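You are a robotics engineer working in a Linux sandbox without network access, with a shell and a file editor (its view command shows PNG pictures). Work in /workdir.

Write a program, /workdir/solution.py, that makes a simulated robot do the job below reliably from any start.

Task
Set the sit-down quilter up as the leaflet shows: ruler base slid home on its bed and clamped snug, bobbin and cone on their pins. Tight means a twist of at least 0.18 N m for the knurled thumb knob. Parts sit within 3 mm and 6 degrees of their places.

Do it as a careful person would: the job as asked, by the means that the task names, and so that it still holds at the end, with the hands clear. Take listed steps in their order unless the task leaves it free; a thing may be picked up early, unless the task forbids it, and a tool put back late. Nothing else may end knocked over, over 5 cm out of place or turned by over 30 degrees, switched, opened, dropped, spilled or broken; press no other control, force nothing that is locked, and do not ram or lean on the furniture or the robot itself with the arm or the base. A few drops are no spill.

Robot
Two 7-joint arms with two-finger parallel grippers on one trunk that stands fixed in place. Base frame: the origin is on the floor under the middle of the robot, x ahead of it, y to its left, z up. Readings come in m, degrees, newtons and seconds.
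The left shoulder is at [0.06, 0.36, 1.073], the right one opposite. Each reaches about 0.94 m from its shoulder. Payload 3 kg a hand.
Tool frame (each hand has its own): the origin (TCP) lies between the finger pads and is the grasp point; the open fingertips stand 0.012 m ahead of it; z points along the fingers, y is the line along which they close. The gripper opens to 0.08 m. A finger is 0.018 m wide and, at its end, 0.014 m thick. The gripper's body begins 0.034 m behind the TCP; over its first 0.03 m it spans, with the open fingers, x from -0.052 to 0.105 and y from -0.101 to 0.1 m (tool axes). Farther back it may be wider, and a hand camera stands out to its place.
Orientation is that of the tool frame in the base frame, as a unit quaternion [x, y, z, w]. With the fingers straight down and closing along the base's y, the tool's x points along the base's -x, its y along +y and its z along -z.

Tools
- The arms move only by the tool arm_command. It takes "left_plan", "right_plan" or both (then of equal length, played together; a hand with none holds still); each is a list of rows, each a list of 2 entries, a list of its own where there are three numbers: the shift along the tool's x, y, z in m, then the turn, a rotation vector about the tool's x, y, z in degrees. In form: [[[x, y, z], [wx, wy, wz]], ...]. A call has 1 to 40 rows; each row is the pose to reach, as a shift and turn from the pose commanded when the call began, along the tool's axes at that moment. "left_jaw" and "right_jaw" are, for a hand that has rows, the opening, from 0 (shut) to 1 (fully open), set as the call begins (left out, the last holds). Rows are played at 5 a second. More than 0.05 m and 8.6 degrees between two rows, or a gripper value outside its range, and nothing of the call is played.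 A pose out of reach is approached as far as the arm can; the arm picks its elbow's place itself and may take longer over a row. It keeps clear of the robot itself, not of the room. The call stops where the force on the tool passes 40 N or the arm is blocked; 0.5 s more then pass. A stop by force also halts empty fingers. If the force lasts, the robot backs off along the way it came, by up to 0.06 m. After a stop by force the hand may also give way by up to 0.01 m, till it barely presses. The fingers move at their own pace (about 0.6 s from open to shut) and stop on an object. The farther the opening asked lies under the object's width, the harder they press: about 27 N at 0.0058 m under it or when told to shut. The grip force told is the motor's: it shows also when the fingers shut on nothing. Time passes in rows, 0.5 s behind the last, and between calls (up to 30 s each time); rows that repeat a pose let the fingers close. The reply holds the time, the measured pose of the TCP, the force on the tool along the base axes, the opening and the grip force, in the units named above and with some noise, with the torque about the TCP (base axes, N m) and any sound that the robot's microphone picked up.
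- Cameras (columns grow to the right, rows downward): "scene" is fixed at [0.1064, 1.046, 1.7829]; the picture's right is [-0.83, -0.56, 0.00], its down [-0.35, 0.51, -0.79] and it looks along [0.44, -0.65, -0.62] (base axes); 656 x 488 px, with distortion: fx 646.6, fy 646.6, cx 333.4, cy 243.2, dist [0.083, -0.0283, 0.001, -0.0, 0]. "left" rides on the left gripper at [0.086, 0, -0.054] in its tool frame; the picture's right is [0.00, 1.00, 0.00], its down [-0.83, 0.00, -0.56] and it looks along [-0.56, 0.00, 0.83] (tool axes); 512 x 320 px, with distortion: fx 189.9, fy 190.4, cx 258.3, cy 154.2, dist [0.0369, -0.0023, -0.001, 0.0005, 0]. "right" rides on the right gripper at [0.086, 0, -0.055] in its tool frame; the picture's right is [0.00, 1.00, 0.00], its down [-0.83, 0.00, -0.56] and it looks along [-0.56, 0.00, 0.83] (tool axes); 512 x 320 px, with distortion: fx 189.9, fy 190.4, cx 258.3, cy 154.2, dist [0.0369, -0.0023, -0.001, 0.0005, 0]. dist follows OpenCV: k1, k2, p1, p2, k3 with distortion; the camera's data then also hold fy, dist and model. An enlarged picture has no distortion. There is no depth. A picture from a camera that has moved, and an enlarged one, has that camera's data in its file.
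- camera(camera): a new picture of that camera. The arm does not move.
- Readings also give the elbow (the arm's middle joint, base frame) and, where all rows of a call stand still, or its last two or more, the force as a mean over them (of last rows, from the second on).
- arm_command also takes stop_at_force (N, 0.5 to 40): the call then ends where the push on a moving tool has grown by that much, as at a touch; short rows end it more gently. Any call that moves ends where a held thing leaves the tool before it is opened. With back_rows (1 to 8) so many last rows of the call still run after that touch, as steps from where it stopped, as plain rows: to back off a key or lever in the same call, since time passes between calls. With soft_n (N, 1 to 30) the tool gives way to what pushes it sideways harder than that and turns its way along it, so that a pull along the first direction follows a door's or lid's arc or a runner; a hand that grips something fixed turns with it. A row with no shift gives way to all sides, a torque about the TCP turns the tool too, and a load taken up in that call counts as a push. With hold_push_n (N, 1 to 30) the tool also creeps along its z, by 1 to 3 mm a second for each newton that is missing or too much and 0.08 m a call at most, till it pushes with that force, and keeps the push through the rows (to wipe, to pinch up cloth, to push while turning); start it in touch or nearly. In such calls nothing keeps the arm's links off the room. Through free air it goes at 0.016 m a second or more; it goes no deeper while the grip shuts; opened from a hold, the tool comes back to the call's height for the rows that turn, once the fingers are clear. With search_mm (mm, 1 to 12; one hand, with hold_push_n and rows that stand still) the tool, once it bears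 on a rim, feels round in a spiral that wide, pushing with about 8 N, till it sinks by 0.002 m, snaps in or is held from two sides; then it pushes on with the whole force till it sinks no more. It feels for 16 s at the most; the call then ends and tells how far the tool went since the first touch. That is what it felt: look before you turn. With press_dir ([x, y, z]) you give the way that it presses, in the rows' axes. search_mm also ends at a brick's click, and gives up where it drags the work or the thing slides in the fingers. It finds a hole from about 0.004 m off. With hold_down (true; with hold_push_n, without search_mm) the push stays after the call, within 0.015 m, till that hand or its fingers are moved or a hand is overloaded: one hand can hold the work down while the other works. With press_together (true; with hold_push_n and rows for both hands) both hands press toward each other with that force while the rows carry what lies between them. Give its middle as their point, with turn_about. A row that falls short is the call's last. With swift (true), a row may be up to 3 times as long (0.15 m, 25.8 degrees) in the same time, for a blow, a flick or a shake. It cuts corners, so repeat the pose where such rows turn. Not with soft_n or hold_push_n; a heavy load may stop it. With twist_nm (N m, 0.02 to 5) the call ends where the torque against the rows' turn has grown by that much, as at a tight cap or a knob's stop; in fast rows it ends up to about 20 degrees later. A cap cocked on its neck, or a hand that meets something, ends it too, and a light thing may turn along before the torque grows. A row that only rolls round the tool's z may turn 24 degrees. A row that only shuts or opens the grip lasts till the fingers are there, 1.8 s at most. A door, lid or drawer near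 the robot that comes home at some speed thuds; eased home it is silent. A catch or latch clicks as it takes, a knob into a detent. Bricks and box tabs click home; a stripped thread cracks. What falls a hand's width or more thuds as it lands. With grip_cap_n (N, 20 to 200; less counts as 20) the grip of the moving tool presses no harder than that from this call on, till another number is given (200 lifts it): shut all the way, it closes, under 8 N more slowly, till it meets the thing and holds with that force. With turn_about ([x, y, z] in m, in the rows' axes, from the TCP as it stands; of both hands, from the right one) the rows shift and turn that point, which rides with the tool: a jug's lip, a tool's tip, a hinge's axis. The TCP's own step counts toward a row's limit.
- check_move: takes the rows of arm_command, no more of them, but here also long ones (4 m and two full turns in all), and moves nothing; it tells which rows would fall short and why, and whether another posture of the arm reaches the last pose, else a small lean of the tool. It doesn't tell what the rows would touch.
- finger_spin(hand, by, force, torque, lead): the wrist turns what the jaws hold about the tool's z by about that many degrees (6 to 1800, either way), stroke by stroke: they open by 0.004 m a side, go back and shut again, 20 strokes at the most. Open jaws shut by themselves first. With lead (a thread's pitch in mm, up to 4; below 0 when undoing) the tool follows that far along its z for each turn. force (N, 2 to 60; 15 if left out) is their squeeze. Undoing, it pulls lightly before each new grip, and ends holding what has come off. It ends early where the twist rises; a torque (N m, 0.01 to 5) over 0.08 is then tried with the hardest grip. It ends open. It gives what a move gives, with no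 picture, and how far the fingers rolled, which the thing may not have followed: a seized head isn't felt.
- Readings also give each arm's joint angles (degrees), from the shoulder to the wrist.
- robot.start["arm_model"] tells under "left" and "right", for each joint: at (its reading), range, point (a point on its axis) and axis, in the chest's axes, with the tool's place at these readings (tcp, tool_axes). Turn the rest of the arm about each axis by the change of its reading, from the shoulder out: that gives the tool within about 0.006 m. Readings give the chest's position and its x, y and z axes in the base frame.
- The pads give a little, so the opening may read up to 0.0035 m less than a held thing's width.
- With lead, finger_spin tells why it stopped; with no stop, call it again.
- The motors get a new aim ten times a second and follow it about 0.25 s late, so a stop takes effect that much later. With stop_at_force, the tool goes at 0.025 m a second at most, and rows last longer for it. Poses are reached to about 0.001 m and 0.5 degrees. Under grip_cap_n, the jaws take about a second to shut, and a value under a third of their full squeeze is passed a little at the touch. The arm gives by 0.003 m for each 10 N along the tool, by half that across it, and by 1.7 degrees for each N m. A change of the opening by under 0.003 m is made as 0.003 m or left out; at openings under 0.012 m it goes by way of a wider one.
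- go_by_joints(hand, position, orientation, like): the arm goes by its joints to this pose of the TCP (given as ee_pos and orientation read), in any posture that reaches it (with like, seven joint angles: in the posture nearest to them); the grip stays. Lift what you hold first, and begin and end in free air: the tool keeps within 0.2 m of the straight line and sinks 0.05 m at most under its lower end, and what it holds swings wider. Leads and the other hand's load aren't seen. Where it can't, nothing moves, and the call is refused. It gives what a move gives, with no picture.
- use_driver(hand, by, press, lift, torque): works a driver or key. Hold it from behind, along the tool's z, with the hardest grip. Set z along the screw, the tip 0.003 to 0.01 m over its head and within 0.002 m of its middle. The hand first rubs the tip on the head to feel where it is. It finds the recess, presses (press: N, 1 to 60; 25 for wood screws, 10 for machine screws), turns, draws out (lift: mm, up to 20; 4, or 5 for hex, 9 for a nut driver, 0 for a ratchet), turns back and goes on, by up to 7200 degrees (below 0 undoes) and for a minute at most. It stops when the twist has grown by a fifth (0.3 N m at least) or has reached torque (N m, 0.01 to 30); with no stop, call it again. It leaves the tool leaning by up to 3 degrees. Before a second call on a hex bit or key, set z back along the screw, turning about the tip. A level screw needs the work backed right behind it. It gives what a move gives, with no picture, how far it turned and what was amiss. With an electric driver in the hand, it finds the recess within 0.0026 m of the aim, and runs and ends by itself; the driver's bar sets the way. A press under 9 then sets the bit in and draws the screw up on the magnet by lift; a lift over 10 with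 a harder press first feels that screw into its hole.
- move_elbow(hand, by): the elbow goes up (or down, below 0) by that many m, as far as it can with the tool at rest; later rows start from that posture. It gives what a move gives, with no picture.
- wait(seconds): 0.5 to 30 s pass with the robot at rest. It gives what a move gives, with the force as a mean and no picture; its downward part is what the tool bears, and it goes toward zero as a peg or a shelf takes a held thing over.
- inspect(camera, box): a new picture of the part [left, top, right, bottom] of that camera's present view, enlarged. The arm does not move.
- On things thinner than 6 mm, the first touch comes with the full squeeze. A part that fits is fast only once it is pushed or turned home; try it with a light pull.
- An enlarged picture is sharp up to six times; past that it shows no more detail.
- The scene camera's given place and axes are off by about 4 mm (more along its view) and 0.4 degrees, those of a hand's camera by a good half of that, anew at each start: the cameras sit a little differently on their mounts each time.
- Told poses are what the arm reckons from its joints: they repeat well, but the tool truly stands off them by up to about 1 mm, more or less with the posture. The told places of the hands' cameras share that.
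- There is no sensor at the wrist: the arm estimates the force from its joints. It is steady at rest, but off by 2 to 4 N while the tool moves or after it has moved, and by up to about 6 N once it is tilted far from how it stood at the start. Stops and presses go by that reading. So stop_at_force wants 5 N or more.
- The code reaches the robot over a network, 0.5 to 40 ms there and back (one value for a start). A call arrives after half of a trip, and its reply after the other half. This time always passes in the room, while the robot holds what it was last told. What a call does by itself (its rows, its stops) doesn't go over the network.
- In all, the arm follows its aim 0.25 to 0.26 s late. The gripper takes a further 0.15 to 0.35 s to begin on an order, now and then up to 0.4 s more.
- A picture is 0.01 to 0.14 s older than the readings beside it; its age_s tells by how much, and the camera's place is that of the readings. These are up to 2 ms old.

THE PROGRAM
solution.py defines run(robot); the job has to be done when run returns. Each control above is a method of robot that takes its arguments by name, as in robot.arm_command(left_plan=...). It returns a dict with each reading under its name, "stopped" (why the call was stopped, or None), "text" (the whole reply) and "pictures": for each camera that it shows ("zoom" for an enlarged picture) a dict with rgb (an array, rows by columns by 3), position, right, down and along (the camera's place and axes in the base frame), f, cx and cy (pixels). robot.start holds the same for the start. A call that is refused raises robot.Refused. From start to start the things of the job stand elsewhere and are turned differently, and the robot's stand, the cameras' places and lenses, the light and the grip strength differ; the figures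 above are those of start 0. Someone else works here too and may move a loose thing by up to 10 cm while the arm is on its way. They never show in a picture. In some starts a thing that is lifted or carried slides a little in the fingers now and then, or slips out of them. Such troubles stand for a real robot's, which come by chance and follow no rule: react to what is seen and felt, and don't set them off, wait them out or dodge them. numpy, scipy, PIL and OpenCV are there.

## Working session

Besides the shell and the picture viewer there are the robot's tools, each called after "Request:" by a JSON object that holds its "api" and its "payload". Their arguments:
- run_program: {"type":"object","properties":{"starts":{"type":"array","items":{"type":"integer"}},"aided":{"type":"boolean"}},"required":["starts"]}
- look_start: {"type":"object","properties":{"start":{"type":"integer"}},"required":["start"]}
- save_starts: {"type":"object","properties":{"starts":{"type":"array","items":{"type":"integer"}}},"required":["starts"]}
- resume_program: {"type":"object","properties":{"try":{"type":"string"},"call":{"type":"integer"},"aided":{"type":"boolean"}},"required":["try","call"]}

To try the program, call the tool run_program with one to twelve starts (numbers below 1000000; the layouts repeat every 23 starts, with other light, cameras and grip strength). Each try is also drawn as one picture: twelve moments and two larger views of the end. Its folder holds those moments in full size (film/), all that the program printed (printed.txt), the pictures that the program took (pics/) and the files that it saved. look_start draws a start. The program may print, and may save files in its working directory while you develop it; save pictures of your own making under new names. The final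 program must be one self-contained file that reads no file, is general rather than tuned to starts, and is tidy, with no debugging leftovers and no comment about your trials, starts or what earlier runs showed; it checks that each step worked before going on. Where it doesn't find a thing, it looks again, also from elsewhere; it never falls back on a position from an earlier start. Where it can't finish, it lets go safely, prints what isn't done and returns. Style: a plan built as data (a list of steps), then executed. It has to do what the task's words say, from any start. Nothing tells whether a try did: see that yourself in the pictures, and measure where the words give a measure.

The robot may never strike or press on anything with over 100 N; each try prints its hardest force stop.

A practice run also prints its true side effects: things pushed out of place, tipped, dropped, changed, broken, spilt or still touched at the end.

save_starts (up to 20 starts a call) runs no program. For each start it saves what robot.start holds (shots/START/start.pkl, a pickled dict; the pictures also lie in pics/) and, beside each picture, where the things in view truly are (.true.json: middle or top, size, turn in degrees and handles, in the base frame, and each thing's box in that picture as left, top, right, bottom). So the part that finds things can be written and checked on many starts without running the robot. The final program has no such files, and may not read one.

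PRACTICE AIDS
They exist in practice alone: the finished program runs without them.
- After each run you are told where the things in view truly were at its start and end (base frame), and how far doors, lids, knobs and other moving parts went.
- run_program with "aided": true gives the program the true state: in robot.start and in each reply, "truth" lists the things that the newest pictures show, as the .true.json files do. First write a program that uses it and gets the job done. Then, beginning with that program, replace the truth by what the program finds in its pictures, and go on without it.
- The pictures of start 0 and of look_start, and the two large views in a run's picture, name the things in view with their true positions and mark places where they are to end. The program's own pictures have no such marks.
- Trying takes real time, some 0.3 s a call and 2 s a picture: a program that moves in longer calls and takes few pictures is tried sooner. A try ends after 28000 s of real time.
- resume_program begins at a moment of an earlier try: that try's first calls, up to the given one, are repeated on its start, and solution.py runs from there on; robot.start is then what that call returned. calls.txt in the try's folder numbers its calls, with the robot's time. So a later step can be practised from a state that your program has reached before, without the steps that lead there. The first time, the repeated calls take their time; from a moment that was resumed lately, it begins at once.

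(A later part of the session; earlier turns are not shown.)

```bash
cd /workdir/dev; cat a_geom.py b_kin.py c_vis.py
```

```text
"""Set up the sit-down quilter: ruler base, clamp jaw, washer, knob, bobbin, cone."""
import itertools

import cv2
import numpy as np
from scipy import ndimage
from scipy.spatial.transform import Rotation

# ---------------------------------------------------------------- geometry

X, Y, Z = np.eye(3)
inv = np.linalg.inv
norm = np.linalg.norm


def vec(*values):
    return np.array(values, float)


def unit(v):
    v = np.asarray(v, float)
    return v / norm(v, axis=-1, keepdims=True)


def frame(rotation=np.eye(3), origin=(0, 0, 0)):
    pose = np.eye(4)
    pose[:3, :3], pose[:3, 3] = rotation, origin
    return pose


def shift(x=0.0, y=0.0, z=0.0):
    return frame(origin=(x, y, z))


def turn(axis, degrees):
    return frame(Rotation.from_rotvec(np.asarray(axis, float) * degrees, degrees=True).as_matrix())


def on_plane(x, y, z, yaw=0.0):
    return shift(x, y, z) @ turn(Z, yaw)


def aimed(origin, z_axis, x_hint):
    """The frame at origin with the given z axis and its x axis toward x_hint."""
    z_axis = unit(z_axis)
    x_axis = unit(x_hint - z_axis * (z_axis @ x_hint))
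    return frame(np.c_[x_axis, np.cross(z_axis, x_axis), z_axis], origin)


def moved(pose, by):
    """The pose shifted along the base axes."""
    return frame(pose[:3, :3], pose[:3, 3] + by)


def apply(pose, points):
    return np.asarray(points, float) @ pose[:3, :3].T + pose[:3, 3]


def yaw_of(pose):
    return np.degrees(np.arctan2(pose[1, 0], pose[0, 0]))


def wrap(degrees):
    return (degrees + 180.0) % 360.0 - 180.0


def angle_between(a, b):
    return np.degrees(np.arccos(np.clip(unit(a) @ unit(b), -1, 1)))


def rotation_to(a, b):
    """Rotation vector (degrees, in a's axes) that takes pose a to pose b."""
    return Rotation.from_matrix(a[:3, :3].T @ b[:3, :3]).as_rotvec(degrees=True)


def apart(a, b):
    return norm(a[:3, 3] - b[:3, 3]), norm(rotation_to(a, b))


def between(a, b, step, degrees):
    """Poses on the straight way from a to b, without a."""
    way, spin = b[:3, 3] - a[:3, 3], rotation_to(a, b)
    count = int(max(1, np.ceil(norm(way) / step), np.ceil(norm(spin) / degrees)))
    return [moved(a @ turn(spin, i / count), way * i / count) for i in range(1, count + 1)]


# ---------------------------------------------------------------- arm model

UPPER_ARM, ELBOW_OFFSET, FOREARM, WRIST_OFFSET, WRIST_TO_TCP = 0.316, 0.0825, 0.384, 0.088, 0.207
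LINKS = [(0, 0, 0), (0, 0, -90), (0, UPPER_ARM, 90), (ELBOW_OFFSET, 0, 90),
         (-ELBOW_OFFSET, FOREARM, -90), (0, 0, 90), (WRIST_OFFSET, WRIST_TO_TCP, 90)]
LINK_FRAMES = [turn(X, twist) @ shift(a, 0, d) for a, d, twist in LINKS]
JOINT_SIGN = vec(1, 1, 1, -1, 1, -1, 1)
JOINT_ZERO = vec(0, 0, 0, 0, 0, 180, 180)
# Balls that cover the links: link, centre in its frame, radius.
ARM_BALLS = np.array(
    [(1, 0, -0.12, 0, 0.062), (1, 0, -0.18, 0, 0.06), (2, 0, 0, -0.08, 0.06),
     (2, 0.08, 0.05, 0, 0.06), (3, 0, 0, 0.055, 0.06), (3, -0.08, 0.07, 0, 0.06),
     (4, 0, 0, -0.24, 0.058), (4, 0, 0.04, -0.18, 0.052), (4, 0, 0.08, -0.13, 0.036),
     (4, 0, 0.09, -0.08, 0.036), (4, 0, 0.082, 0, 0.052), (4, 0, 0.04, 0, 0.054),
     (5, 0, 0, 0.005, 0.052), (5, 0.045, 0, 0, 0.05), (5, 0.088, 0.04, 0, 0.048),
     (5, 0.088, 0, 0, 0.048), (5, 0.088, -0.035, 0, 0.046)])


def hand_balls(opening, outward):
    """Balls (centre in the tool frame, radius) that cover a hand."""
    balls = [(0, y, z, r) for y in np.linspace(-0.082, 0.082, 11)
             for z, r in ((-0.053, 0.021), (-0.069, 0.021), (-0.085, 0.021))]
    balls += [(0, 0, -0.115, 0.034), (0, 0, -0.14, 0.045), (0, outward * 0.045, -0.125, 0.03),
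              (0, outward * 0.07, -0.12, 0.022), (0, -outward * 0.06, -0.11, 0.012),
              (0, -outward * 0.09, -0.11, 0.012)]
    balls += [(-0.04, y, z, 0.0135) for y in (-0.006, 0.006) for z in (-0.052, -0.072)]
    balls += [(0.0905, 0, -0.061, 0.021), (0.065, 0, -0.075, 0.011), (0.048, 0, -0.084, 0.011),
              (0.03, 0, -0.093, 0.011)]
    for side in (-1, 1):
        y = opening / 2
        balls += [(x, side * (y + 0.007), z, 0.0068) for x in (-0.003, 0.003) for z in (0.0052, -0.003)]
        balls += [(0, side * (y + 0.012), -0.015, 0.009), (0, side * (y + 0.016), -0.028, 0.011)]
    return np.array(balls)


class Kinematics:
    """One arm. The left one is worked out as the mirror image of the right one."""

    def __init__(self, start, side):
        model = start["arm_model"][side]
        self.outward = 1 if side == "left" else -1
        self.mirror = np.diag([1.0, -self.outward, 1.0, 1.0])
        chest = frame(np.transpose(start["chest axes"]), start["chest position"])
        self.shoulder = chest @ shift(*model["point"][0])
        self.low, self.high = np.array(model["range"]).T

    def frames(self, joints):
        """Link frames (n, 7, 4, 4), unmirrored and from the shoulder, for joint readings (n, 7)."""
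        angles = np.radians(np.atleast_2d(joints) * JOINT_SIGN + JOINT_ZERO)
        spin = np.tile(np.eye(4), angles.shape + (1, 1))
        spin[..., 0, 0] = spin[..., 1, 1] = np.cos(angles)
        spin[..., 1, 0] = np.sin(angles)
        spin[..., 0, 1] = -spin[..., 1, 0]
        chain = itertools.accumulate((LINK_FRAMES[i] @ spin[:, i] for i in range(7)), np.matmul)
        return np.stack(list(chain), 1)

    def tool(self, joints):
        return self.shoulder @ self.mirror @ self.frames(joints)[:, 6] @ self.mirror

    def local(self, pose):
        return self.mirror @ inv(self.shoulder) @ pose @ self.mirror

    def balls(self, joints):
        """Centres (n, k, 3) of the arm's balls in the base frame."""
        links = (self.shoulder @ self.mirror @ self.frames(joints))[:, ARM_BALLS[:, 0].astype(int)]
        return np.einsum("nkij,kj->nki", links[..., :3, :3], ARM_BALLS[:, 1:4]) + links[..., :3, 3]

    def margin(self, joints):
        """Degrees left to the nearest joint limit or to the stretched elbow."""
        joints = np.atleast_2d(joints)
        return np.minimum(np.minimum(joints - self.low, self.high - joints).min(1), joints[:, 3] - 27)

    def solutions(self, pose, step=6.0):
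        """All postures that reach the pose, for a sweep of the last joint."""
        goal = self.local(pose)
        last = np.arange(self.low[6] + step / 2, self.high[6], step)
        angle = np.radians(last + JOINT_ZERO[6])[:, None]
        x6 = np.cos(angle) * goal[:3, 0] - np.sin(angle) * goal[:3, 1]
        z6 = np.cross(x6, -goal[:3, 2])
        wrist = goal[:3, 3] - WRIST_TO_TCP * goal[:3, 2] - WRIST_OFFSET * x6
        reach, line = norm(wrist, axis=1), unit(wrist)
        upper, lower = np.hypot(UPPER_ARM, ELBOW_OFFSET), np.hypot(FOREARM, ELBOW_OFFSET)
        flat = line - z6 * np.sum(line * z6, 1)[:, None]
        found = []
        with np.errstate(invalid="ignore"):
            at_elbow = np.arccos((upper ** 2 + lower ** 2 - reach ** 2) / (2 * upper * lower))
            bend = np.pi - at_elbow + np.arctan(ELBOW_OFFSET / UPPER_ARM) + np.arctan(ELBOW_OFFSET / FOREARM)
            lean = (np.arccos((lower ** 2 + reach ** 2 - upper ** 2) / (2 * lower * reach))
                    + np.arctan(ELBOW_OFFSET / FOREARM))
            swing = np.arccos(np.cos(lean) / norm(flat, axis=1))[:, None]
            for way, back in itertools.product((1, -1), (1, -1)):
                z5 = np.cos(swing) * unit(flat) + way * np.sin(swing) * np.cross(z6, unit(flat))
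                y3 = unit(np.cross(line, z5))
                z3 = np.cos(bend)[:, None] * z5 - np.sin(bend)[:, None] * np.cross(y3, z5)
                q1 = np.arctan2(back * z3[:, 1], back * z3[:, 0])
                y1 = np.c_[-np.sin(q1), np.cos(q1), 0 * q1]
                raw = np.c_[q1, back * np.arccos(z3[:, 2]), signed(y1, y3, z3), -bend,
                            signed(y3, -z6, z5), signed(np.cross(z5, z6), x6, z6), angle]
                joints = (np.degrees(raw) - JOINT_ZERO) * JOINT_SIGN
                found.append((joints - self.low) % 360 + self.low)
            found = np.vstack(found)
            return found[self.margin(found) > 0]

    def follow(self, joints, poses):
        """Postures (n, steps, 7) that n starting postures pass when the tool follows the poses."""
        joints = np.array(np.atleast_2d(joints), float)
        passed = []
        for pose in poses:
            goal = self.local(pose)
            for _ in range(3):
                links = self.frames(joints)
                axes, tip = links[:, :, :3, 2], links[:, 6]
                slide = np.cross(axes, tip[:, None, :3, 3] - links[:, :, :3, 3])
                jacobian = np.concatenate([slide, 0.3 * axes], 2) * JOINT_SIGN[:, None]
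                spin = 0.5 * np.cross(tip[:, :3, :3], goal[:3, :3], axis=-2).sum(-1)
                error = np.c_[goal[:3, 3] - tip[:, :3, 3], 0.3 * spin]
                square = jacobian.transpose(0, 2, 1) @ jacobian + 1e-4 * np.eye(6)
                joints += np.degrees(jacobian @ np.linalg.solve(square, error[..., None]))[..., 0]
            passed.append(joints.copy())
        return np.stack(passed, 1)


def signed(a, b, axis):
    return np.arctan2(np.sum(np.cross(a, b) * axis, -1), np.sum(a * b, -1))


# ---------------------------------------------------------------- shapes

class Block:
    """A box, or with corner = its half width a cylinder: for clearances and lines of sight."""

    def __init__(self, low, high, corner=0.0, pose=np.eye(4)):
        low, high = np.minimum(low, high), np.maximum(low, high)
        self.pose, self.half, self.corner = pose @ shift(*(low + high) / 2), (high - low) / 2, corner
        self.top = self.pose[2, 3] + np.abs(self.pose[2, :3]) @ self.half

    def at(self, pose):
        return Block(-self.half, self.half, self.corner, pose @ self.pose)

    def distance(self, points):
        over = np.abs(apply(inv(self.pose), points)) - self.half
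        flat = over[..., :2] + self.corner
        side = norm(np.maximum(flat, 0), axis=-1) + np.minimum(flat.max(-1), 0) - self.corner
        both = np.stack([side, over[..., 2]], -1)
        return norm(np.maximum(both, 0), axis=-1) + np.minimum(both.max(-1), 0)

    def hides(self, eye, points):
        start = apply(inv(self.pose), eye)
        way = apply(inv(self.pose), points) - start + 1e-12
        a, b = (-self.half - start) / way, (self.half - start) / way
        enter, leave = np.minimum(a, b).max(-1), np.maximum(a, b).min(-1)
        return (np.minimum(leave, 1) - np.maximum(enter, 0)) * norm(way, axis=-1) > 0.0002


def post(radius, bottom, top, pose=np.eye(4)):
    return Block((-radius, -radius, bottom), (radius, radius, top), radius, pose)


def prism(corners, bottom, top):
    """A solid between two rings of points; the corners go counter-clockwise."""
    return np.array([[(x, y, z) for x, y in corners] for z in (bottom, top)])


def round_solid(radius, bottom, top, top_radius=None, at=(0, 0)):
    angles = np.linspace(0, 2 * np.pi, 48, endpoint=False)
    ring = np.c_[np.cos(angles), np.sin(angles)]
    return np.array([np.c_[ring * r + at, np.full(48, z)]
                     for r, z in ((radius, bottom), (top_radius or radius, top))])


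def rounded(corners, radii):
    """The outline with its right-angled corners rounded off."""
    corners, outline = np.array(corners, float), []
    for i, radius in enumerate(np.broadcast_to(radii, len(corners))):
        back, on = unit(corners[i - 1] - corners[i]), unit(corners[(i + 1) % len(corners)] - corners[i])
        angles = np.linspace(0, np.pi / 2, 7 if radius else 1)
        outline += [corners[i] + radius * (back * (1 - np.sin(a)) + on * (1 - np.cos(a))) for a in angles]
    return outline


def rectangle(x0, y0, x1, y1):
    return [(x0, y0), (x1, y0), (x1, y1), (x0, y1)]


# ---------------------------------------------------------------- pictures

class View:
    """An undistorted picture with the pose of its camera."""

    def __init__(self, picture, pose, hiders=()):
        self.rgb = np.asarray(picture["rgb"], np.float32)
        self.f, self.centre = picture["f"], vec(picture["cx"], picture["cy"])
        self.pose, self.eye, self.hiders = pose, pose[:3, 3], list(hiders)
        self.size = vec(*self.rgb.shape[1::-1])
        self.cache = {}

    def depth(self, points):
        return (points - self.eye) @ self.pose[:3, 2]

    def project(self, points):
        local = (points - self.eye) @ self.pose[:3, :3]
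        return self.f * local[..., :2] / np.maximum(local[..., 2:], 1e-3) + self.centre

    def rays(self, pixels):
        flat = (np.asarray(pixels, float) - self.centre) / self.f
        return np.concatenate([flat, np.ones(flat.shape[:-1] + (1,))], -1) @ self.pose[:3, :3].T

    def at_height(self, pixels, z):
        rays = self.rays(pixels)
        return self.eye + rays * (z - self.eye[2]) / np.minimum(rays[..., 2:], -1e-3)

    def shows(self, points, hiders=(), border=3):
        pixels = self.project(points)
        seen = np.all((pixels > border) & (pixels < self.size - 1 - border), -1)
        for block in self.hiders + list(hiders):
            seen &= ~block.hides(self.eye, points)
        return seen

    def layer(self, tint, blur):
        """The picture, or one tint of it, smoothed."""
        key = tint, round(max(blur, 0.7), 1)
        if key not in self.cache:
            smooth = cv2.GaussianBlur(self.rgb, (0, 0), key[1])
            self.cache[key] = smooth if tint is None else tint(*np.moveaxis(smooth + 6, -1, 0))
        return self.cache[key]

    def sample(self, tint, blur, pixels):
        pixels = np.asarray(pixels, np.float32)
        return cv2.remap(self.layer(tint, blur), pixels[..., 0], pixels[..., 1], cv2.INTER_LINEAR,
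                         borderMode=cv2.BORDER_REPLICATE)


def dark(r, g, b):
    return -0.3 * np.log(r + g + b)


def bright(r, g, b):
    return -dark(r, g, b)


def cream(r, g, b):
    return 4 * (1.6 * g - 0.6 * r - b) / (r + g + b) + 0.5 * bright(r, g, b)


def blue(r, g, b):
    return (b - r) / (r + g + b)


def unblue(r, g, b):
    return dark(r, g, b) - blue(r, g, b)


def yellow(r, g, b):
    return (3 * g - r - 2 * b) / (r + g + b) / 2


def brassy(r, g, b):
    return (r - b) / (r + g + b)


def purple(r, g, b):
    return (r + b - 2 * g) / (r + g + b)


class Outline:
    """The silhouette of some solids. The tint is stronger within it; None is any contrast."""

    def __init__(self, solids, tint, hiders=(), keep=None):
        self.solids, self.tint, self.hiders, self.keep = solids, tint, hiders, keep

    def edges(self, pose, view, spacing):
        """Points of the outline (the thing's frame) and its outward normals in the picture."""
        eye = apply(inv(pose), view.eye)
        mask = np.zeros(view.rgb.shape[:2], np.uint8)
        starts, ends = [], []
        for low, high in self.solids:
            low_next, high_next = np.roll(low, -1, 0), np.roll(high, -1, 0)
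            up = np.cross(low, low_next).sum(0)
            side = np.sum(np.cross(low_next - low, high - low) * (eye - low), 1) > 0
            for a, b, contour in ((low, low_next, side != (up @ (eye - low[0]) < 0)),
                                  (high, high_next, side != (up @ (eye - high[0]) > 0)),
                                  (low, high, side != np.roll(side, 1))):
                starts.append(a[contour])
                ends.append(b[contour])
            for face in [low, high, *np.stack([low, low_next, high_next, high], 1)]:
                corners = np.clip(view.project(apply(pose, face)), -4000, 4000)
                cv2.fillPoly(mask, [np.round(corners * 8).astype(np.int32)], 1, shift=3)
        points, normals = sample_lines(np.vstack(starts), np.vstack(ends), pose, view, spacing)
        pixels = view.project(apply(pose, points))
        ahead, behind = (ndimage.map_coordinates(mask, (pixels + way * normals).T[::-1], order=0).astype(int)
                         for way in (2, -2))
        keep = (ahead != behind) & (self.keep(points) if self.keep else True)
        return points[keep], (normals * (behind - ahead)[:, None])[keep]


class Lines:
    """Straight edges, each as its two ends and a direction that leads away from the tint."""

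    def __init__(self, lines, tint, hiders=()):
        self.lines, self.tint, self.hiders = np.array(lines, float), tint, hiders

    def edges(self, pose, view, spacing):
        found = []
        for start, end, outward in self.lines:
            points, normals = sample_lines(start[None], end[None], pose, view, spacing)
            away = view.project(apply(pose, points + 1e-4 * outward)) - view.project(apply(pose, points))
            found.append((points, normals * np.sign(np.sum(away * normals, 1))[:, None]))
        return tuple(np.vstack(part) for part in zip(*found))


def sample_lines(starts, ends, pose, view, spacing):
    way = view.project(apply(pose, ends)) - view.project(apply(pose, starts)) + 1e-9
    total = np.r_[0, np.cumsum(np.minimum(norm(way, axis=1), 1500))]
    along = np.interp(np.arange(spacing / 2, total[-1], spacing), total, np.arange(len(total)))
    line = along.astype(int)
    points = starts[line] + (ends - starts)[line] * (along - line)[:, None]
    return points, unit(way[line])[:, ::-1] * (1, -1)


def visible_edges(feature, pose, view, spacing, hiders):
    points, normals = feature.edges(pose, view, spacing)
    seen = view.shows(apply(pose, points), [block.at(pose) for block in feature.hiders] + list(hiders))
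    return points[seen], normals[seen]


def find_edges(view, tint, pixels, normals, reach):
    """For each point, how far along its normal an edge lies (pixels), and how clear it is (0 to 1)."""
    step = max(reach / 8, 0.5)
    offsets = np.arange(-round(reach / step) - 2, round(reach / step) + 3) * step
    across = normals[:, None, ::-1] * (1, -1) * max(1.5, step)
    line = pixels[:, None] + offsets[:, None] * normals[:, None]
    colour = sum(view.sample(None, step, line + k * across) for k in (-1, 0, 1)) / 3
    contrast = norm(colour[:, 2:] - colour[:, :-2], axis=-1) / (colour[:, 1:-1].mean(-1) + 40) / 4
    slope = contrast
    if tint is not None:
        strength = sum(view.sample(tint, step, line + k * across) for k in (-1, 0, 1)) / 3
        slope = np.maximum(strength[:, :-2] - strength[:, 2:], 0)
    peak = (slope[:, 1:-1] >= slope[:, :-2]) & (slope[:, 1:-1] >= slope[:, 2:])
    best = np.argmax(peak * slope[:, 1:-1] * np.exp(-0.7 * (offsets[2:-2] / reach) ** 2), 1) + 1
    rows = np.arange(len(pixels))
    clear = np.clip(peak[rows, best - 1] * slope[rows, best] / (0.02 * min(step, 1)), 0, 1)
    if step <= 0.5:
        near = np.clip(best[:, None] + np.arange(-2, 3), 1, slope.shape[1] - 2)
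        best, slope = near[rows, np.argmax(contrast[rows[:, None], near], 1)], contrast
    before, at, after = (slope[rows, best + k] for k in (-1, 0, 1))
    fraction = np.clip(0.5 * (after - before) / np.maximum(2 * at - before - after, 1e-9), -0.5, 0.5)
    return offsets[best + 1] + fraction * step, clear


def fit(features, pose, views, freedom, reach=0.004, hiders=(), about=None):
    """Refines a pose on the edges in the views.

    freedom is how far it may be off: three lengths and three angles, along and about the axes of a frame
    (upright at the pose if none is given). Returns the pose and the share of its outline that is borne out.
    """
    prior = 1 / np.maximum(np.r_[freedom[:3], np.radians(freedom[3:])], 1e-7) ** 2
    first = carrier = shift(*pose[:3, 3]) if about is None else about
    seat, share = inv(first) @ pose, 0.0
    for scale in (1, 1, 0.6, 0.35, 0.2, 0, 0):
        slopes, errors, weights, widths = [], [], [], []
        for view, feature in itertools.product(views, features):
            points, normals = visible_edges(feature, pose, view, 4, hiders)
            if not len(points):
                continue
            world = apply(pose, points)
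            width = max(2.5, scale * reach * view.f / np.median(view.depth(world)))
            pixels = view.project(world)
            error, clear = find_edges(view, feature.tint, pixels, normals, width)
            local = np.c_[normals, -np.sum(normals * (pixels - view.centre), 1) / view.f]
            pull = (local * view.f / view.depth(world)[:, None]) @ view.pose[:3, :3].T @ carrier[:3, :3]
            slopes.append(np.c_[pull, np.cross(apply(seat, points), pull)])
            errors.append(error)
            weights.append(clear)
            widths.append(np.full(len(error), width))
        if sum(map(len, errors)) < 12:
            return first @ seat, 0.0
        slopes, errors, weights, widths = map(np.concatenate, (slopes, errors, weights, widths))
        off = np.r_[apply(inv(first), carrier[:3, 3]), np.radians(rotation_to(first, carrier))]
        change = np.zeros(6)
        for tolerance in (1.0, 0.5, 0.3, 0.25):
            weight = weights / (1 + ((errors - slopes @ change) / (tolerance * widths)) ** 2) ** 2 / widths ** 2
            change = np.linalg.solve(slopes.T * weight @ slopes + np.diag(prior),
                                     slopes.T @ (weight * errors) - prior * off)
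        carrier = carrier @ shift(*change[:3]) @ turn(change[3:], np.degrees(1))
        pose = carrier @ seat
        share = np.mean(weights * (np.abs(errors - slopes @ change) < 1.3))
    return pose, share


def level(length, height=0.0, yaw=0.0, lean=0.0):
    """The freedom of a thing that stands on something."""
    return vec(length, length, height, lean, lean, yaw)


def scan(features, views, rests, offsets, width, hiders=()):
    """The best of the rest poses shifted by any of the offsets, as (score, pose)."""
    best = 0.0, rests[0]
    for rest in rests:
        total, count = np.zeros(len(offsets)), 0
        for view, feature in itertools.product(views, features):
            span = width * view.f / norm(rests[0][:3, 3] - view.eye)
            points, normals = feature.edges(rest, view, 1.5 * span)
            world = apply(rest, points)
            seen = np.ones(len(points), bool)
            for block in [block.at(rest) for block in feature.hiders] + list(hiders):
                seen &= ~block.hides(view.eye, world)
            if not seen.any():
                continue
            pixels = view.project(world[seen] + offsets[:, None])
            inner, outer = (view.sample(feature.tint, span / 2, pixels + way * normals[seen])
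                            for way in (-span, span))
            step = norm(inner - outer, axis=-1) / 600 if feature.tint is None else inner - outer
            inside = np.all((pixels > 0) & (pixels < view.size), -1)
            total, count = total + (np.tanh(step / 0.06) * inside).sum(1), count + seen.sum()
        if count and total.max() / count > best[0]:
            best = total.max() / count, moved(rest, offsets[total.argmax()])
    return best


def grid(*ranges):
    """All combinations of (first, last, step) along x, y and z."""
    return np.array(list(itertools.product(*(np.arange(a, b + 1e-9, step) for a, b, step in ranges))))


def camera_pose(picture):
    return frame(Rotation.from_matrix(np.c_[picture["right"], picture["down"], picture["along"]]).as_matrix(),
                 picture["position"])
```

```bash
cd /workdir/dev; cat d_model.py e_move.py
```

```text
# ---------------------------------------------------------------- what the things look like

TABLE = 0.74

# The machine: origin on the table under the middle of the bed's free end, x to the back, y off that end.
BED_TOP, BED_HALF = 0.14, 0.04
BOBBIN_SEAT, CONE_SEAT = vec(-0.1545, -0.269, 0.033), vec(-0.149, -0.354, 0.0215)
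BOBBIN_PIN_LENGTH, CONE_PIN_LENGTH = 0.015, 0.06
BED = Block((-BED_HALF, -0.28, 0.089), (BED_HALF, 0, BED_TOP))
UPPER_WORKS = [Block((-0.046, -0.378, 0), (0.046, -0.272, 0.28)),
               Block((-0.033, -0.395, 0.235), (0.033, -0.09, 0.32)),
               Block((-0.036, -0.1, 0.21), (0.036, -0.025, 0.32)),
               Block((-0.05, -0.15, 0.26), (0, -0.115, 0.3)),
               Block((-0.009, -0.08, 0.155), (0.009, -0.05, 0.21))]
FOOT_PLATES = [(-0.06, -0.396, 0.06, -0.09), (-0.209, -0.396, -0.06, -0.232)]
PINS = [post(0.009, -0.015, BOBBIN_PIN_LENGTH, shift(*BOBBIN_SEAT)), post(0.007, 0, CONE_PIN_LENGTH, shift(*CONE_SEAT))]
MACHINE_BLOCKS = [BED, *UPPER_WORKS] + [Block((*p[:2], 0), (*p[2:], 0.018)) for p in FOOT_PLATES]
FOOT = Outline([prism(rounded(rectangle(*p), 0.004), 0, 0.017) for p in FOOT_PLATES], dark, [BED, *UPPER_WORKS])
NEEDLE_PLATE = Outline([prism([(-0.0284, -0.0886), (0.0284, -0.0886), (0.0284, -0.0388), (0.0242, -0.0346),
                               (-0.0242, -0.0346), (-0.0284, -0.0388)], BED_TOP, BED_TOP + 0.0058)], dark, UPPER_WORKS)
CONE_PIN = Outline([round_solid(0.0298, -0.004, 0, at=CONE_SEAT[:2]) + CONE_SEAT[2] * Z,
                    round_solid(0.006, 0, 0.055, at=CONE_SEAT[:2]) + CONE_SEAT[2] * Z], None)

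TABLE_FRONT, TABLE_END = -0.265, 0.45
TABLE_EDGE = Lines([[(TABLE_FRONT, -0.3, 0), (TABLE_FRONT, 0.42, 0), -X]], bright)
TABLE_TOP = Block((TABLE_FRONT, -1.5, -0.04), (0.4, TABLE_END, 0))
TABLE_FRAME = Block((TABLE_FRONT + 0.03, -1.5, -0.14), (0.4, TABLE_END, -0.04))
LEAFLET = Block((0, -0.12, 0), (0.2, 0.45, 0.34), 0, shift(0.118) @ turn(Y, 28))
REGULATOR = [Block((-0.01, -1.3, 0), (0.4, -0.6, 0.07)), Block((-0.22, -1.3, 0), (0, -0.6, 0.014))]

# The ruler base: origin on the plate's underside at the end of its slot, with the machine's axes when it is on.
PLATE, SLOT_HALF = 0.006, 0.029
FRONT, BACK, OPEN_END, SHUT_END = -0.075, 0.105, -0.14, 0.09
STUD, GUIDE = vec(-0.081, -0.055, -0.0685), vec(-0.067, -0.037, -0.0685)
BRACKET = [Block((0.04, -0.086, 0), (0.058, 0.002, -0.004)), Block((0.04, -0.086, 0), (0.045, 0.002, -0.062)),
           Block((0.04, -0.075, 0), (0.045, -0.022, -0.082)), Block((0.028, -0.112, -0.052), (0.046, -0.08, -0.062))]
RODS = Block(STUD + (0, -0.007, -0.007), (0.04, GUIDE[1] + 0.004, STUD[2] + 0.007))
PLATE_RIM = rounded([(FRONT, OPEN_END), (-0.0345, OPEN_END), (-SLOT_HALF, -0.1275), (-SLOT_HALF, 0), (SLOT_HALF, 0),
                     (SLOT_HALF, -0.1275), (0.0345, OPEN_END), (BACK, OPEN_END), (BACK, SHUT_END), (FRONT, SHUT_END)],
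                    [0.016, 0, 0, 0, 0, 0, 0, 0.016, 0.016, 0.016])
PLATE_UNDERSIDE = Outline([prism(PLATE_RIM, 0, 0.0003)], cream, [RODS, *BRACKET])

PLATE_TOP = Outline([prism(PLATE_RIM, PLATE - 0.0003, PLATE)], cream)
PLATE_BLOCKS = [Block((FRONT, OPEN_END, 0), (BACK, SHUT_END, PLATE))]


def discs(spots, z, tint, hiders=()):
    return Outline([round_solid(r, z - 0.0001, z + 0.0001, at=(x, y)) for x, y, r in spots], tint, hiders)


class Part:
    """A loose thing.

    Its features are outlines to look for, its blocks the room it takes and its rests the ways it can
    stand on a flat support. Its twins are poses with the same outline, which only its marks tell apart.
    """

    def __init__(self, name, features, blocks, rests, middle, radius, marks=(), twins=(), turned=True, sure=0.55):
        self.name, self.features, self.blocks, self.rests = name, features, blocks, rests
        self.middle, self.radius, self.marks, self.twins = vec(*middle), radius, list(marks), list(twins)
        self.turned, self.sure = turned, sure
        self.corners = np.vstack([apply(block.pose, list(itertools.product(
            *(np.linspace(-half, half, int(half / 0.02) + 2) for half in block.half)))) for block in blocks])

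    def centre(self, pose):
        return apply(pose, self.middle)


def all_round(rest, last=360, step=10):
    return [turn(Z, yaw) @ rest for yaw in range(0, last, step)]


BASE = Part("ruler base", [PLATE_UNDERSIDE], PLATE_BLOCKS + BRACKET + [RODS],
            all_round(shift(-0.015, -0.025, PLATE) @ turn(X, 180), step=8), (0.015, -0.025, 0), 0.14, turned=False)

# The jaw: origin in the middle of the face marked OUT, y toward its top.
JAW_THICK, JAW_HOLES = 0.01, [(0.002, -0.025, 0.0045), (-0.016, -0.025, 0.0036)]
JAW_FLIP = shift(z=-JAW_THICK) @ turn(Y, 180)
JAW_CORE = Block((-0.026, -0.038, -0.0095), (0.026, 0.038, -0.0005))
JAW = Part("clamp jaw", [Outline([prism(rectangle(-0.026, -0.038, 0.026, 0.038), -JAW_THICK, 0)], blue)],
           [Block((-0.026, -0.038, -JAW_THICK), (0.026, 0.038, 0))], all_round(shift(z=JAW_THICK), 180),
           (0, 0, -0.005), 0.04, [discs(JAW_HOLES, z, unblue, [JAW_CORE]) for z in (0, -JAW_THICK)],
           [turn(Z, 180), JAW_FLIP, JAW_FLIP @ turn(Z, 180)], turned=False)

# The turned parts: origin in the middle of the face that they stand on.
WASHER_THICK, KNOB_HEAD, KNOB_LENGTH, BOBBIN_HEIGHT = 0.0049, 0.0203, 0.0478, 0.011
WASHER = Part("washer", [Outline([round_solid(0.0109, 0, WASHER_THICK)], yellow)], [post(0.0109, 0, WASHER_THICK)],
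              [np.eye(4)], (0, 0, 0.0025), 0.011)
KNOB = Part("knob", [Outline([round_solid(0.014, 0, KNOB_HEAD), round_solid(0.0079, KNOB_HEAD, KNOB_LENGTH)], None),
                     discs([(0, 0, 0.00415)], KNOB_LENGTH, dark, [post(0.006, 0, KNOB_LENGTH - 0.0005)])],
            [post(0.014, 0, KNOB_HEAD), post(0.008, 0, KNOB_LENGTH)], [np.eye(4)], (0, 0, 0.02), 0.022, sure=0.45)
BOBBIN = Part("bobbin", [Outline([round_solid(0.0125, 0, BOBBIN_HEIGHT)], brassy)], [post(0.0125, 0, BOBBIN_HEIGHT)],
              [np.eye(4)], (0, 0, 0.0055), 0.013)
CONE = Part("cone", [Outline([round_solid(0.0235, 0.0088, 0.0868, 0.019)], purple)],
            [post(0.0245, 0, 0.05), post(0.0215, 0, 0.087), post(0.011, 0, 0.1)], [np.eye(4)], (0, 0, 0.048), 0.035)

# The board that the clamp's parts are laid out on, the jaw and the washer on risers.
BOARD_TOP, RISER_TOP = 0.008, 0.016
BOARD = Part("parts board", [Outline([prism(rectangle(-0.09, -0.04, 0.09, 0.04), 0, BOARD_TOP)], brassy)],
             [Block((-0.09, -0.04, 0), (0.09, 0.04, BOARD_TOP))], all_round(np.eye(4), 180), (0, 0, 0.004), 0.08,
             turned=False, sure=0.28)
RISERS = [Block((-0.07, -0.036, 0), (0.07, 0.036, RISER_TOP)), Block((-0.02, -0.004, 0), (0.02, 0.004, 0.0215))]
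LOOSE = [BASE, JAW, WASHER, KNOB, BOBBIN, CONE]


# ---------------------------------------------------------------- moving

NOMINAL_MOUNT = aimed((0.0856, 0, -0.0547), vec(-0.5624, 0, 0.8269), Y)
PADS = Lines([line for s in (-1, 1) for line in (
    [(0.0087, s * 0.04932, -0.0041), (0.0087, s * 0.04932, 0.0059), (0, s, 0)],
    [(0.006, s * 0.04782, -0.0059), (-0.008, s * 0.04782, -0.0059), (0, s, 0)],
    [(0.0077, s * 0.041, 0.0103), (0.0077, s * 0.0475, 0.0103), (0, 0, 1)],
    [(-0.0089, s * 0.042, -0.0052), (-0.0089, s * 0.0475, -0.0052), (0, 0, -1)])], dark)
CAMERA = Block((0.02, -0.022, -0.1), (0.112, 0.022, -0.04))
WIDE_OPEN = 0.08


class Trouble(Exception):
    """A step did not work out."""


class Room:
    """The blocks that the arms must keep clear of, by the name of their thing."""

    def __init__(self):
        self.things = {"stand": [Block((-0.3, -0.6, 0), (0.21, 0.6, TABLE))]
                       + [post(0.09, TABLE, 0.9, shift(0.05, y)) for y in (-0.36, 0.36)],
                       "table": [Block((0.45, -2, TABLE - 0.04), (1.3, 2, TABLE))]}
        self.table_front = None

    def blocks(self, skip=(), above=0.0):
        return [block for name, blocks in self.things.items() if name not in skip
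                for block in blocks if block.top > above]

    def clearance(self, centres, radii, skip=(), above=0.0):
        """The least distance of balls (..., k, 3) from the things."""
        least = np.full(centres.shape[:-2], 1.0)
        low, high = (end(centres.reshape(-1, 3), 0) for end in (np.min, np.max))
        for block in self.blocks(skip, above):
            if block.distance((low + high) / 2) - norm(high - low) / 2 < 0.1:
                least = np.minimum(least, (block.distance(centres) - radii).min(-1))
        return least

    def supports(self, spot, skip):
        """The heights of the low, flat tops at or near a spot."""
        return sorted({round(block.top, 4) for block in self.blocks(skip, TABLE - 0.001)
                       if block.top < TABLE + 0.02 and block.distance(vec(*spot[:2], block.top)) < 0.015})


def along(path):
    """The poses of a path, and two more between each pair of them."""
    return [path[0]] + [moved(a @ turn(rotation_to(a, b), k), k * (b[:3, 3] - a[:3, 3]))
                        for a, b in zip(path, path[1:]) for k in (1 / 3, 2 / 3, 1)]


def placed(poses, balls):
    """The centres (..., k, 3) of balls that ride on each of the poses."""
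    poses = np.asarray(poses)
    return np.einsum("...ij,kj->...ki", poses[..., :3, :3], balls[:, :3]) + poses[..., None, :3, 3]


class Hand:
    """One arm with its gripper and camera."""

    def __init__(self, robot, side, room, readings):
        self.robot, self.side, self.room, self.readings = robot, side, room, readings
        self.kin = Kinematics(robot.start, side)
        self.lens = robot.start["pictures"][side]
        self.mount = NOMINAL_MOUNT
        self.bias = (camera_pose(self.lens) @ inv(NOMINAL_MOUNT))[:3, 3] - self.pose[:3, 3]
        self.aim = self.pose
        self.part, self.seat, self.width = None, None, None
        self.other = None
        self.random = np.random.default_rng(0)

    # Readings

    def read(self, name):
        return np.array(self.readings[f"{self.side}_{name}"], float)

    @property
    def pose(self):
        return frame(Rotation.from_quat(self.read("orientation")).as_matrix(), self.read("ee_pos"))

    @property
    def joints(self):
        return self.read("joint angles")

    @property
    def gap(self):
        return float(self.read("finger_gap"))

    @property
    def load(self):
        """The pose of the part that the hand holds."""
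        return self.pose @ self.seat

    def call(self, control, **arguments):
        try:
            reply = getattr(self.robot, control)(**arguments)
        except self.robot.Refused as refusal:
            raise Trouble(f"{control} was refused: {refusal}") from refusal
        self.readings.update(reply)
        return reply

    # Looking

    def look(self, point, radius):
        """An enlarged view of the surroundings of a point."""
        local = apply(inv(self.pose @ self.mount), point)
        middle = self.lens["f"] * local[:2] / max(local[2], 0.02) + (self.lens["cx"], self.lens["cy"])
        size = vec(*self.lens["rgb"].shape[1::-1])
        half = np.clip(self.lens["f"] * radius / max(local[2], 0.02) / size[1], 1 / 12, 0.499) * size
        middle = np.clip(middle, half, size - 1 - half)
        return self.picture(np.r_[middle - half, middle + half])

    def picture(self, box):
        picture = self.call("inspect", camera=self.side, box=[int(round(edge)) for edge in box])["pictures"]["zoom"]
        tool = moved(camera_pose(picture) @ inv(NOMINAL_MOUNT), -self.bias)
        view = View(picture, tool @ self.mount, [block.at(tool) for block in self.finger_blocks()])
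        view.tool = tool
        return view

    def panorama(self):
        """The camera's whole view, and the two halves of what lies ahead of the fingers."""
        wide, high = self.lens["rgb"].shape[1::-1]
        return [self.picture(vec(*box) * (wide, high, wide, high))
                for box in ((0, 0, 0.998, 0.997), (0.06, 0.06, 0.56, 0.56), (0.45, 0.06, 0.95, 0.56))]

    def finger_blocks(self):
        y = self.gap / 2
        return [Block((-0.05, -0.102, -0.1), (0.021, 0.102, -0.033))] + [
            Block((-wide, s * (y + inner), back), (wide, s * (y + outer), front))
            for s in (-1, 1) for wide, inner, outer, back, front in
            ((0.0098, -0.001, 0.0155, -0.008, 0.0115), (0.0112, 0.005, 0.027, -0.035, -0.006))]

    def calibrate(self):
        """Finds how the camera sits on its mount, from the open fingers' pads."""
        views = [self.look(apply(self.pose, (0, s * 0.046, 0.001)), 0.018) for s in (-1, 1)]
        tool = views[0].tool
        _, seen = scan([PADS], views, [tool], grid(*[(-0.0078, 0.0078, 0.0006)] * 3), 0.0005)
        about_camera = Lines([[*apply(inv(NOMINAL_MOUNT), line[:2]), line[2] @ NOMINAL_MOUNT[:3, :3]]
                              for line in PADS.lines], dark)
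        for view in views:
            view.hiders = []
        seen, share = fit([about_camera], seen @ NOMINAL_MOUNT, views, level(0.002, 0.002, 0.1, 0.1), 0.0008)
        if share > 0.6:
            self.mount = NOMINAL_MOUNT @ inv(seen) @ tool @ NOMINAL_MOUNT
        return share > 0.6

    # Straight moves

    def send(self, poses, opening=None, **options):
        """Plays poses as rows; tells why the call was stopped, if it was."""
        options[f"{self.side}_plan"] = [[apply(inv(self.aim), pose[:3, 3]).tolist(), rotation_to(self.aim, pose).tolist()]
                                        for pose in poses]
        if opening is not None:
            options[f"{self.side}_jaw"] = float(np.clip(opening / WIDE_OPEN, 0, 1))
        stopped = self.call("arm_command", **options)["stopped"]
        distance, degrees = apart(self.pose, poses[-1])
        followed = not stopped and distance < 0.004 and degrees < 2 and not {"hold_push_n", "soft_n"} & set(options)
        self.aim = poses[-1] if followed else self.pose
        return stopped

    def slide(self, *goals, step=0.03, degrees=7.0, rest=2, opening=None, **options):
        """Goes straight through the goals; tells why it stopped short, if it did."""
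        poses = [pose for a, b in zip((self.aim,) + goals, goals) for pose in between(a, b, step, degrees)]
        poses += poses[-1:] * rest
        for first in range(0, len(poses), 40):
            stopped = self.send(poses[first:first + 40], opening if first == 0 else None, **options)
            if stopped:
                return stopped
        return None

    def go(self, *goals, **options):
        """Goes straight through free air to the last goal."""
        stopped = self.slide(*goals, **options)
        if stopped or apart(self.pose, goals[-1])[0] > 0.006:
            raise Trouble(f"the {self.side} hand did not get through ({stopped or 'out of reach'})")

    def settle(self, goal):
        """Takes out what is left between the tool and the goal."""
        for _ in range(3):
            miss = goal[:3, 3] - self.pose[:3, 3]
            if norm(miss) < 0.0006:
                break
            self.send([moved(self.aim, 0.6 * miss)] * 3)
        self.aim = goal

    def fingers(self, opening):
        self.send([self.aim] * 6, opening)

    # Planning

    def hand_room(self, poses, opening, skip=(), floor=0.0):
        """The hand's clearance; its fingertips may come close to what lies below the floor height."""
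        balls = hand_balls(opening, self.kin.outward)
        body, tips = balls[balls[:, 2] < -0.01], balls[balls[:, 2] >= -0.01]
        return np.minimum(self.room.clearance(placed(poses, body), body[:, 3], skip),
                          self.room.clearance(placed(poses, tips), tips[:, 3], skip, floor))

    def body(self, joints):
        """Balls of the arm and a few round the hand, as centres and radii."""
        tool = self.kin.tool(joints)
        rough = np.array([(0, -0.06, -0.06, 0.06), (0, 0.06, -0.06, 0.06), (0.07, 0, -0.06, 0.04), (0, 0, -0.13, 0.06)])
        return np.concatenate([self.kin.balls(joints), placed(tool, rough)], 1), np.r_[ARM_BALLS[:, 4], rough[:, 3]]

    def arm_room(self, joints, with_other=True):
        """The clearance of the links from the room, of the hand from its shoulder, and between the arms."""
        centres, radii = self.body(joints)
        least = self.room.clearance(centres[:, 3:len(ARM_BALLS)], radii[3:len(ARM_BALLS)])
        own = norm(centres[:, 9:, None] - np.concatenate(
            [centres[:, :2], np.tile(self.kin.shoulder[:3, 3], (len(centres), 1, 1))], 1)[:, None], axis=-1)
        least = np.minimum(least, (own - radii[9:, None] - 0.09).min((1, 2)))
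        if with_other:
            others, other_radii = self.other.body(self.other.joints)
            gaps = norm(centres[:, :, None] - others[0], axis=-1) - radii[:, None] - other_radii
            least = np.minimum(least, gaps.min((1, 2)) - 0.03)
        return least

    def rate(self, starts, path, with_other=False):
        """How well (1 is ample, 0 is not at all) the path can be followed from each starting posture."""
        poses = [path[0]] + [pose for a, b in zip(path, path[1:]) for pose in between(a, b, 0.03, 8)]
        passed = self.kin.follow(starts, poses)
        flat = passed.reshape(-1, 7)
        good = np.minimum(self.kin.margin(flat) / 15, self.arm_room(flat, with_other) / 0.03)
        good = good.reshape(passed.shape[:2]).min(1)
        jump = np.abs(np.diff(passed, axis=1, prepend=passed[:, :1])).max((1, 2))
        missed = norm(self.kin.tool(passed[:, -1])[:, :3, 3] - path[-1][:3, 3], axis=1) > 0.002
        return np.where(missed, -1, np.minimum(np.minimum(good, 2 - jump / 15), 1))

    def posture_for(self, path, with_other=False):
        """The best starting posture for a path, as (rating, joints)."""
        starts = self.kin.solutions(path[0], 4.0)
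        if len(starts):
            starts = starts[self.arm_room(starts, with_other) > 0]
        if not len(starts):
            return -1.0, None
        rating = self.rate(starts, path, with_other)
        best = np.argmax(rating - norm(starts - self.joints, axis=1) / 1200)
        return rating[best], starts[best]

    def best_path(self, options, opening, skip=(), floor=0.0, ample=0.012, with_other=False):
        """Of some (path, cost), the one that leaves most room to hand and arm, as (value, path)."""
        rooms = self.hand_room([along(path) for path, _ in options], opening, skip, floor).min(1)
        costs = [cost + apart(self.pose, path[0])[1] / 1500 for path, cost in options]
        bounds = np.minimum(rooms / ample, 1) - costs - (rooms < 0.2 * ample)
        best = -1.0, None
        for index in np.argsort(-bounds)[:24]:
            if bounds[index] < max(best[0] + 0.05, -0.5):
                break
            path = options[index][0]
            rating = self.posture_for(path, with_other)[0]
            if rating > 0.15 and min(bounds[index], rating - costs[index]) > best[0]:
                best = min(bounds[index], rating - costs[index]), path
        return best

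    def free(self, a, b, needed):
        """Whether the straight way in joint space keeps the needed clearance."""
        joints = np.linspace(a, b, int(np.abs(b - a).max() / 3) + 2)
        return all(self.transit_room(joints[first::stride]).min() >= needed
                   for first, stride in ((len(joints) // 2, len(joints)), (0, 5), (0, 1)))

    def transit_room(self, joints):
        tool = self.kin.tool(joints)
        least = np.minimum(self.arm_room(joints), self.hand_room(tool, self.gap))
        if self.part:
            load = placed(tool @ self.seat, self.part.corners)
            least = np.minimum(least, self.room.clearance(load, 0))
            x, _, z = load.mean(-2).T
            least = np.min([least, x - self.room.table_front + 0.04, TABLE + 0.5 - z], 0)
        return least

    def raised(self, joints, needed):
        """Postures (with how far they lead) that draw the tool up and toward the robot, clear of everything."""
        pose, found = self.kin.tool(joints)[0], [(0.0, joints)]
        for back, up in itertools.product((0, 0.06, 0.14), (0.03, 0.08, 0.15, 0.25, 0.35)):
            lifted = self.kin.follow(joints, between(pose, moved(pose, (-back, 0, up)), 0.05, 8))[0, -1]
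            if self.kin.margin(lifted)[0] > 3 and self.free(joints, lifted, needed):
                found.append((back + up, lifted))
        return found

    def route(self, goal):
        """Postures that lead clear of everything to the goal posture: directly, or up, across and down."""
        start = self.joints
        needed = min(0.035, 0.85 * self.transit_room(np.array([start, goal])).min() - 0.002)
        if self.free(start, goal, needed):
            return [start, goal]
        pairs = itertools.product(self.raised(start, needed), self.raised(goal, needed))
        for (_, a), (_, b) in sorted(pairs, key=lambda pair: pair[0][0] ** 2 + pair[1][0] ** 2)[:120]:
            if self.free(a, b, needed):
                return [start, a, b, goal]
        return self.roundabout(start, goal, needed)

    def roundabout(self, start, goal, needed):
        """A clear way between two postures, from two random trees grown toward each other."""
        trees = [[[start]], [[goal]]]
        for turn_number in range(1500):
            spread = 25 + turn_number / 4
            target = np.clip(start + self.random.random() * (goal - start) + spread * self.random.normal(size=7),
                             self.kin.low + 8, self.kin.high - 8)
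            grown, facing = trees[turn_number % 2], trees[1 - turn_number % 2]
            branch = min(grown, key=lambda way: norm(way[-1] - target))
            target = branch[-1] + (target - branch[-1]) * min(1, 45 / norm(target - branch[-1]))
            if not self.free(branch[-1], target, needed):
                continue
            grown.append(branch + [target])
            meeting = min(facing, key=lambda way: norm(way[-1] - target))
            if self.free(target, meeting[-1], needed):
                way = (grown[-1] + meeting[::-1])[::1 if turn_number % 2 == 0 else -1]
                short = [way.pop(0)]
                while way:
                    last = next((i for i in range(len(way) - 1, 0, -1) if self.free(short[-1], way[i], needed)), 0)
                    short.append(way[last])
                    way = way[last + 1:]
                return short
        raise Trouble(f"the {self.side} arm finds no clear way")

    def hop(self, joints):
        pose = self.kin.tool(joints)[0]
        stopped = self.call("go_by_joints", hand=self.side, position=pose[:3, 3].tolist(),
                            orientation=Rotation.from_matrix(pose[:3, :3]).as_quat().tolist(),
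                            like=joints.tolist())["stopped"]
        self.aim = pose if not stopped and apart(self.pose, pose)[0] < 0.004 else self.pose
        if stopped:
            raise Trouble(f"the {self.side} arm was stopped on its way ({stopped})")

    def swing(self, goal):
        """Goes by the joints to a posture, in hops that are short enough to keep to the checked way."""
        way = self.route(goal)
        for a, b in zip(way, way[1:]):
            for joints in np.linspace(a, b, int(np.ceil(np.abs(b - a).max() / 40)) + 1)[1:]:
                self.hop(joints)

    def postures_along(self, goals, then):
        """Postures that keep the tool on the way through the goals and can then follow a path."""
        ways, costs = self.joints[None, None], np.zeros(1)
        for pose in [pose for a, b in zip([self.pose] + goals, goals) for pose in between(a, b, 0.06, 16)]:
            joints = self.kin.solutions(pose, 2.0)
            if not len(joints):
                raise Trouble(f"the {self.side} arm cannot reach")
            good = np.minimum(np.minimum(self.kin.margin(joints) / 15, self.arm_room(joints) / 0.03), 1)
            totals = costs + (norm(joints[:, None] - ways[:, -1], axis=-1) / 30) ** 3
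            ways = np.concatenate([ways[totals.argmin(1)], joints[:, None]], 1)
            costs = totals.min(1) + 10 * (1 - good) ** 2 + 1000 * (good < 0.1)
        good = self.rate(ways[:, -1], then)
        costs += 40 * (1 - good) ** 2 + 1000 * (good < 0.1)
        if costs.min() > 1000:
            raise Trouble(f"the {self.side} arm finds no way to turn")
        return ways[costs.argmin(), 1:]

    def just_ahead(self, path, rating):
        """Whether a short, straight move leads to the path, in a posture that follows it well enough."""
        distance, degrees = apart(self.pose, path[0])
        if distance > 0.2 or degrees > 30:
            return False
        passed = self.kin.follow(self.joints, between(self.pose, path[0], 0.02, 6))[0]
        room = self.transit_room(np.vstack([self.joints, passed]))
        return (room.min() >= min(0.03, 0.85 * min(room[0], room[-1]) - 0.002)
                and self.rate(self.joints, [self.pose] + path, True)[0] >= rating)

    def travel(self, path, opening=None):
        """Brings the tool to the start of a path, in a posture that can follow all of it."""
        rating, posture = self.posture_for(path, True)
        if rating <= 0:
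            raise Trouble(f"the {self.side} arm cannot reach")
        if not self.just_ahead(path, min(0.7, rating - 0.1)):
            self.swing(posture)
        self.go(path[0], opening=opening)
```

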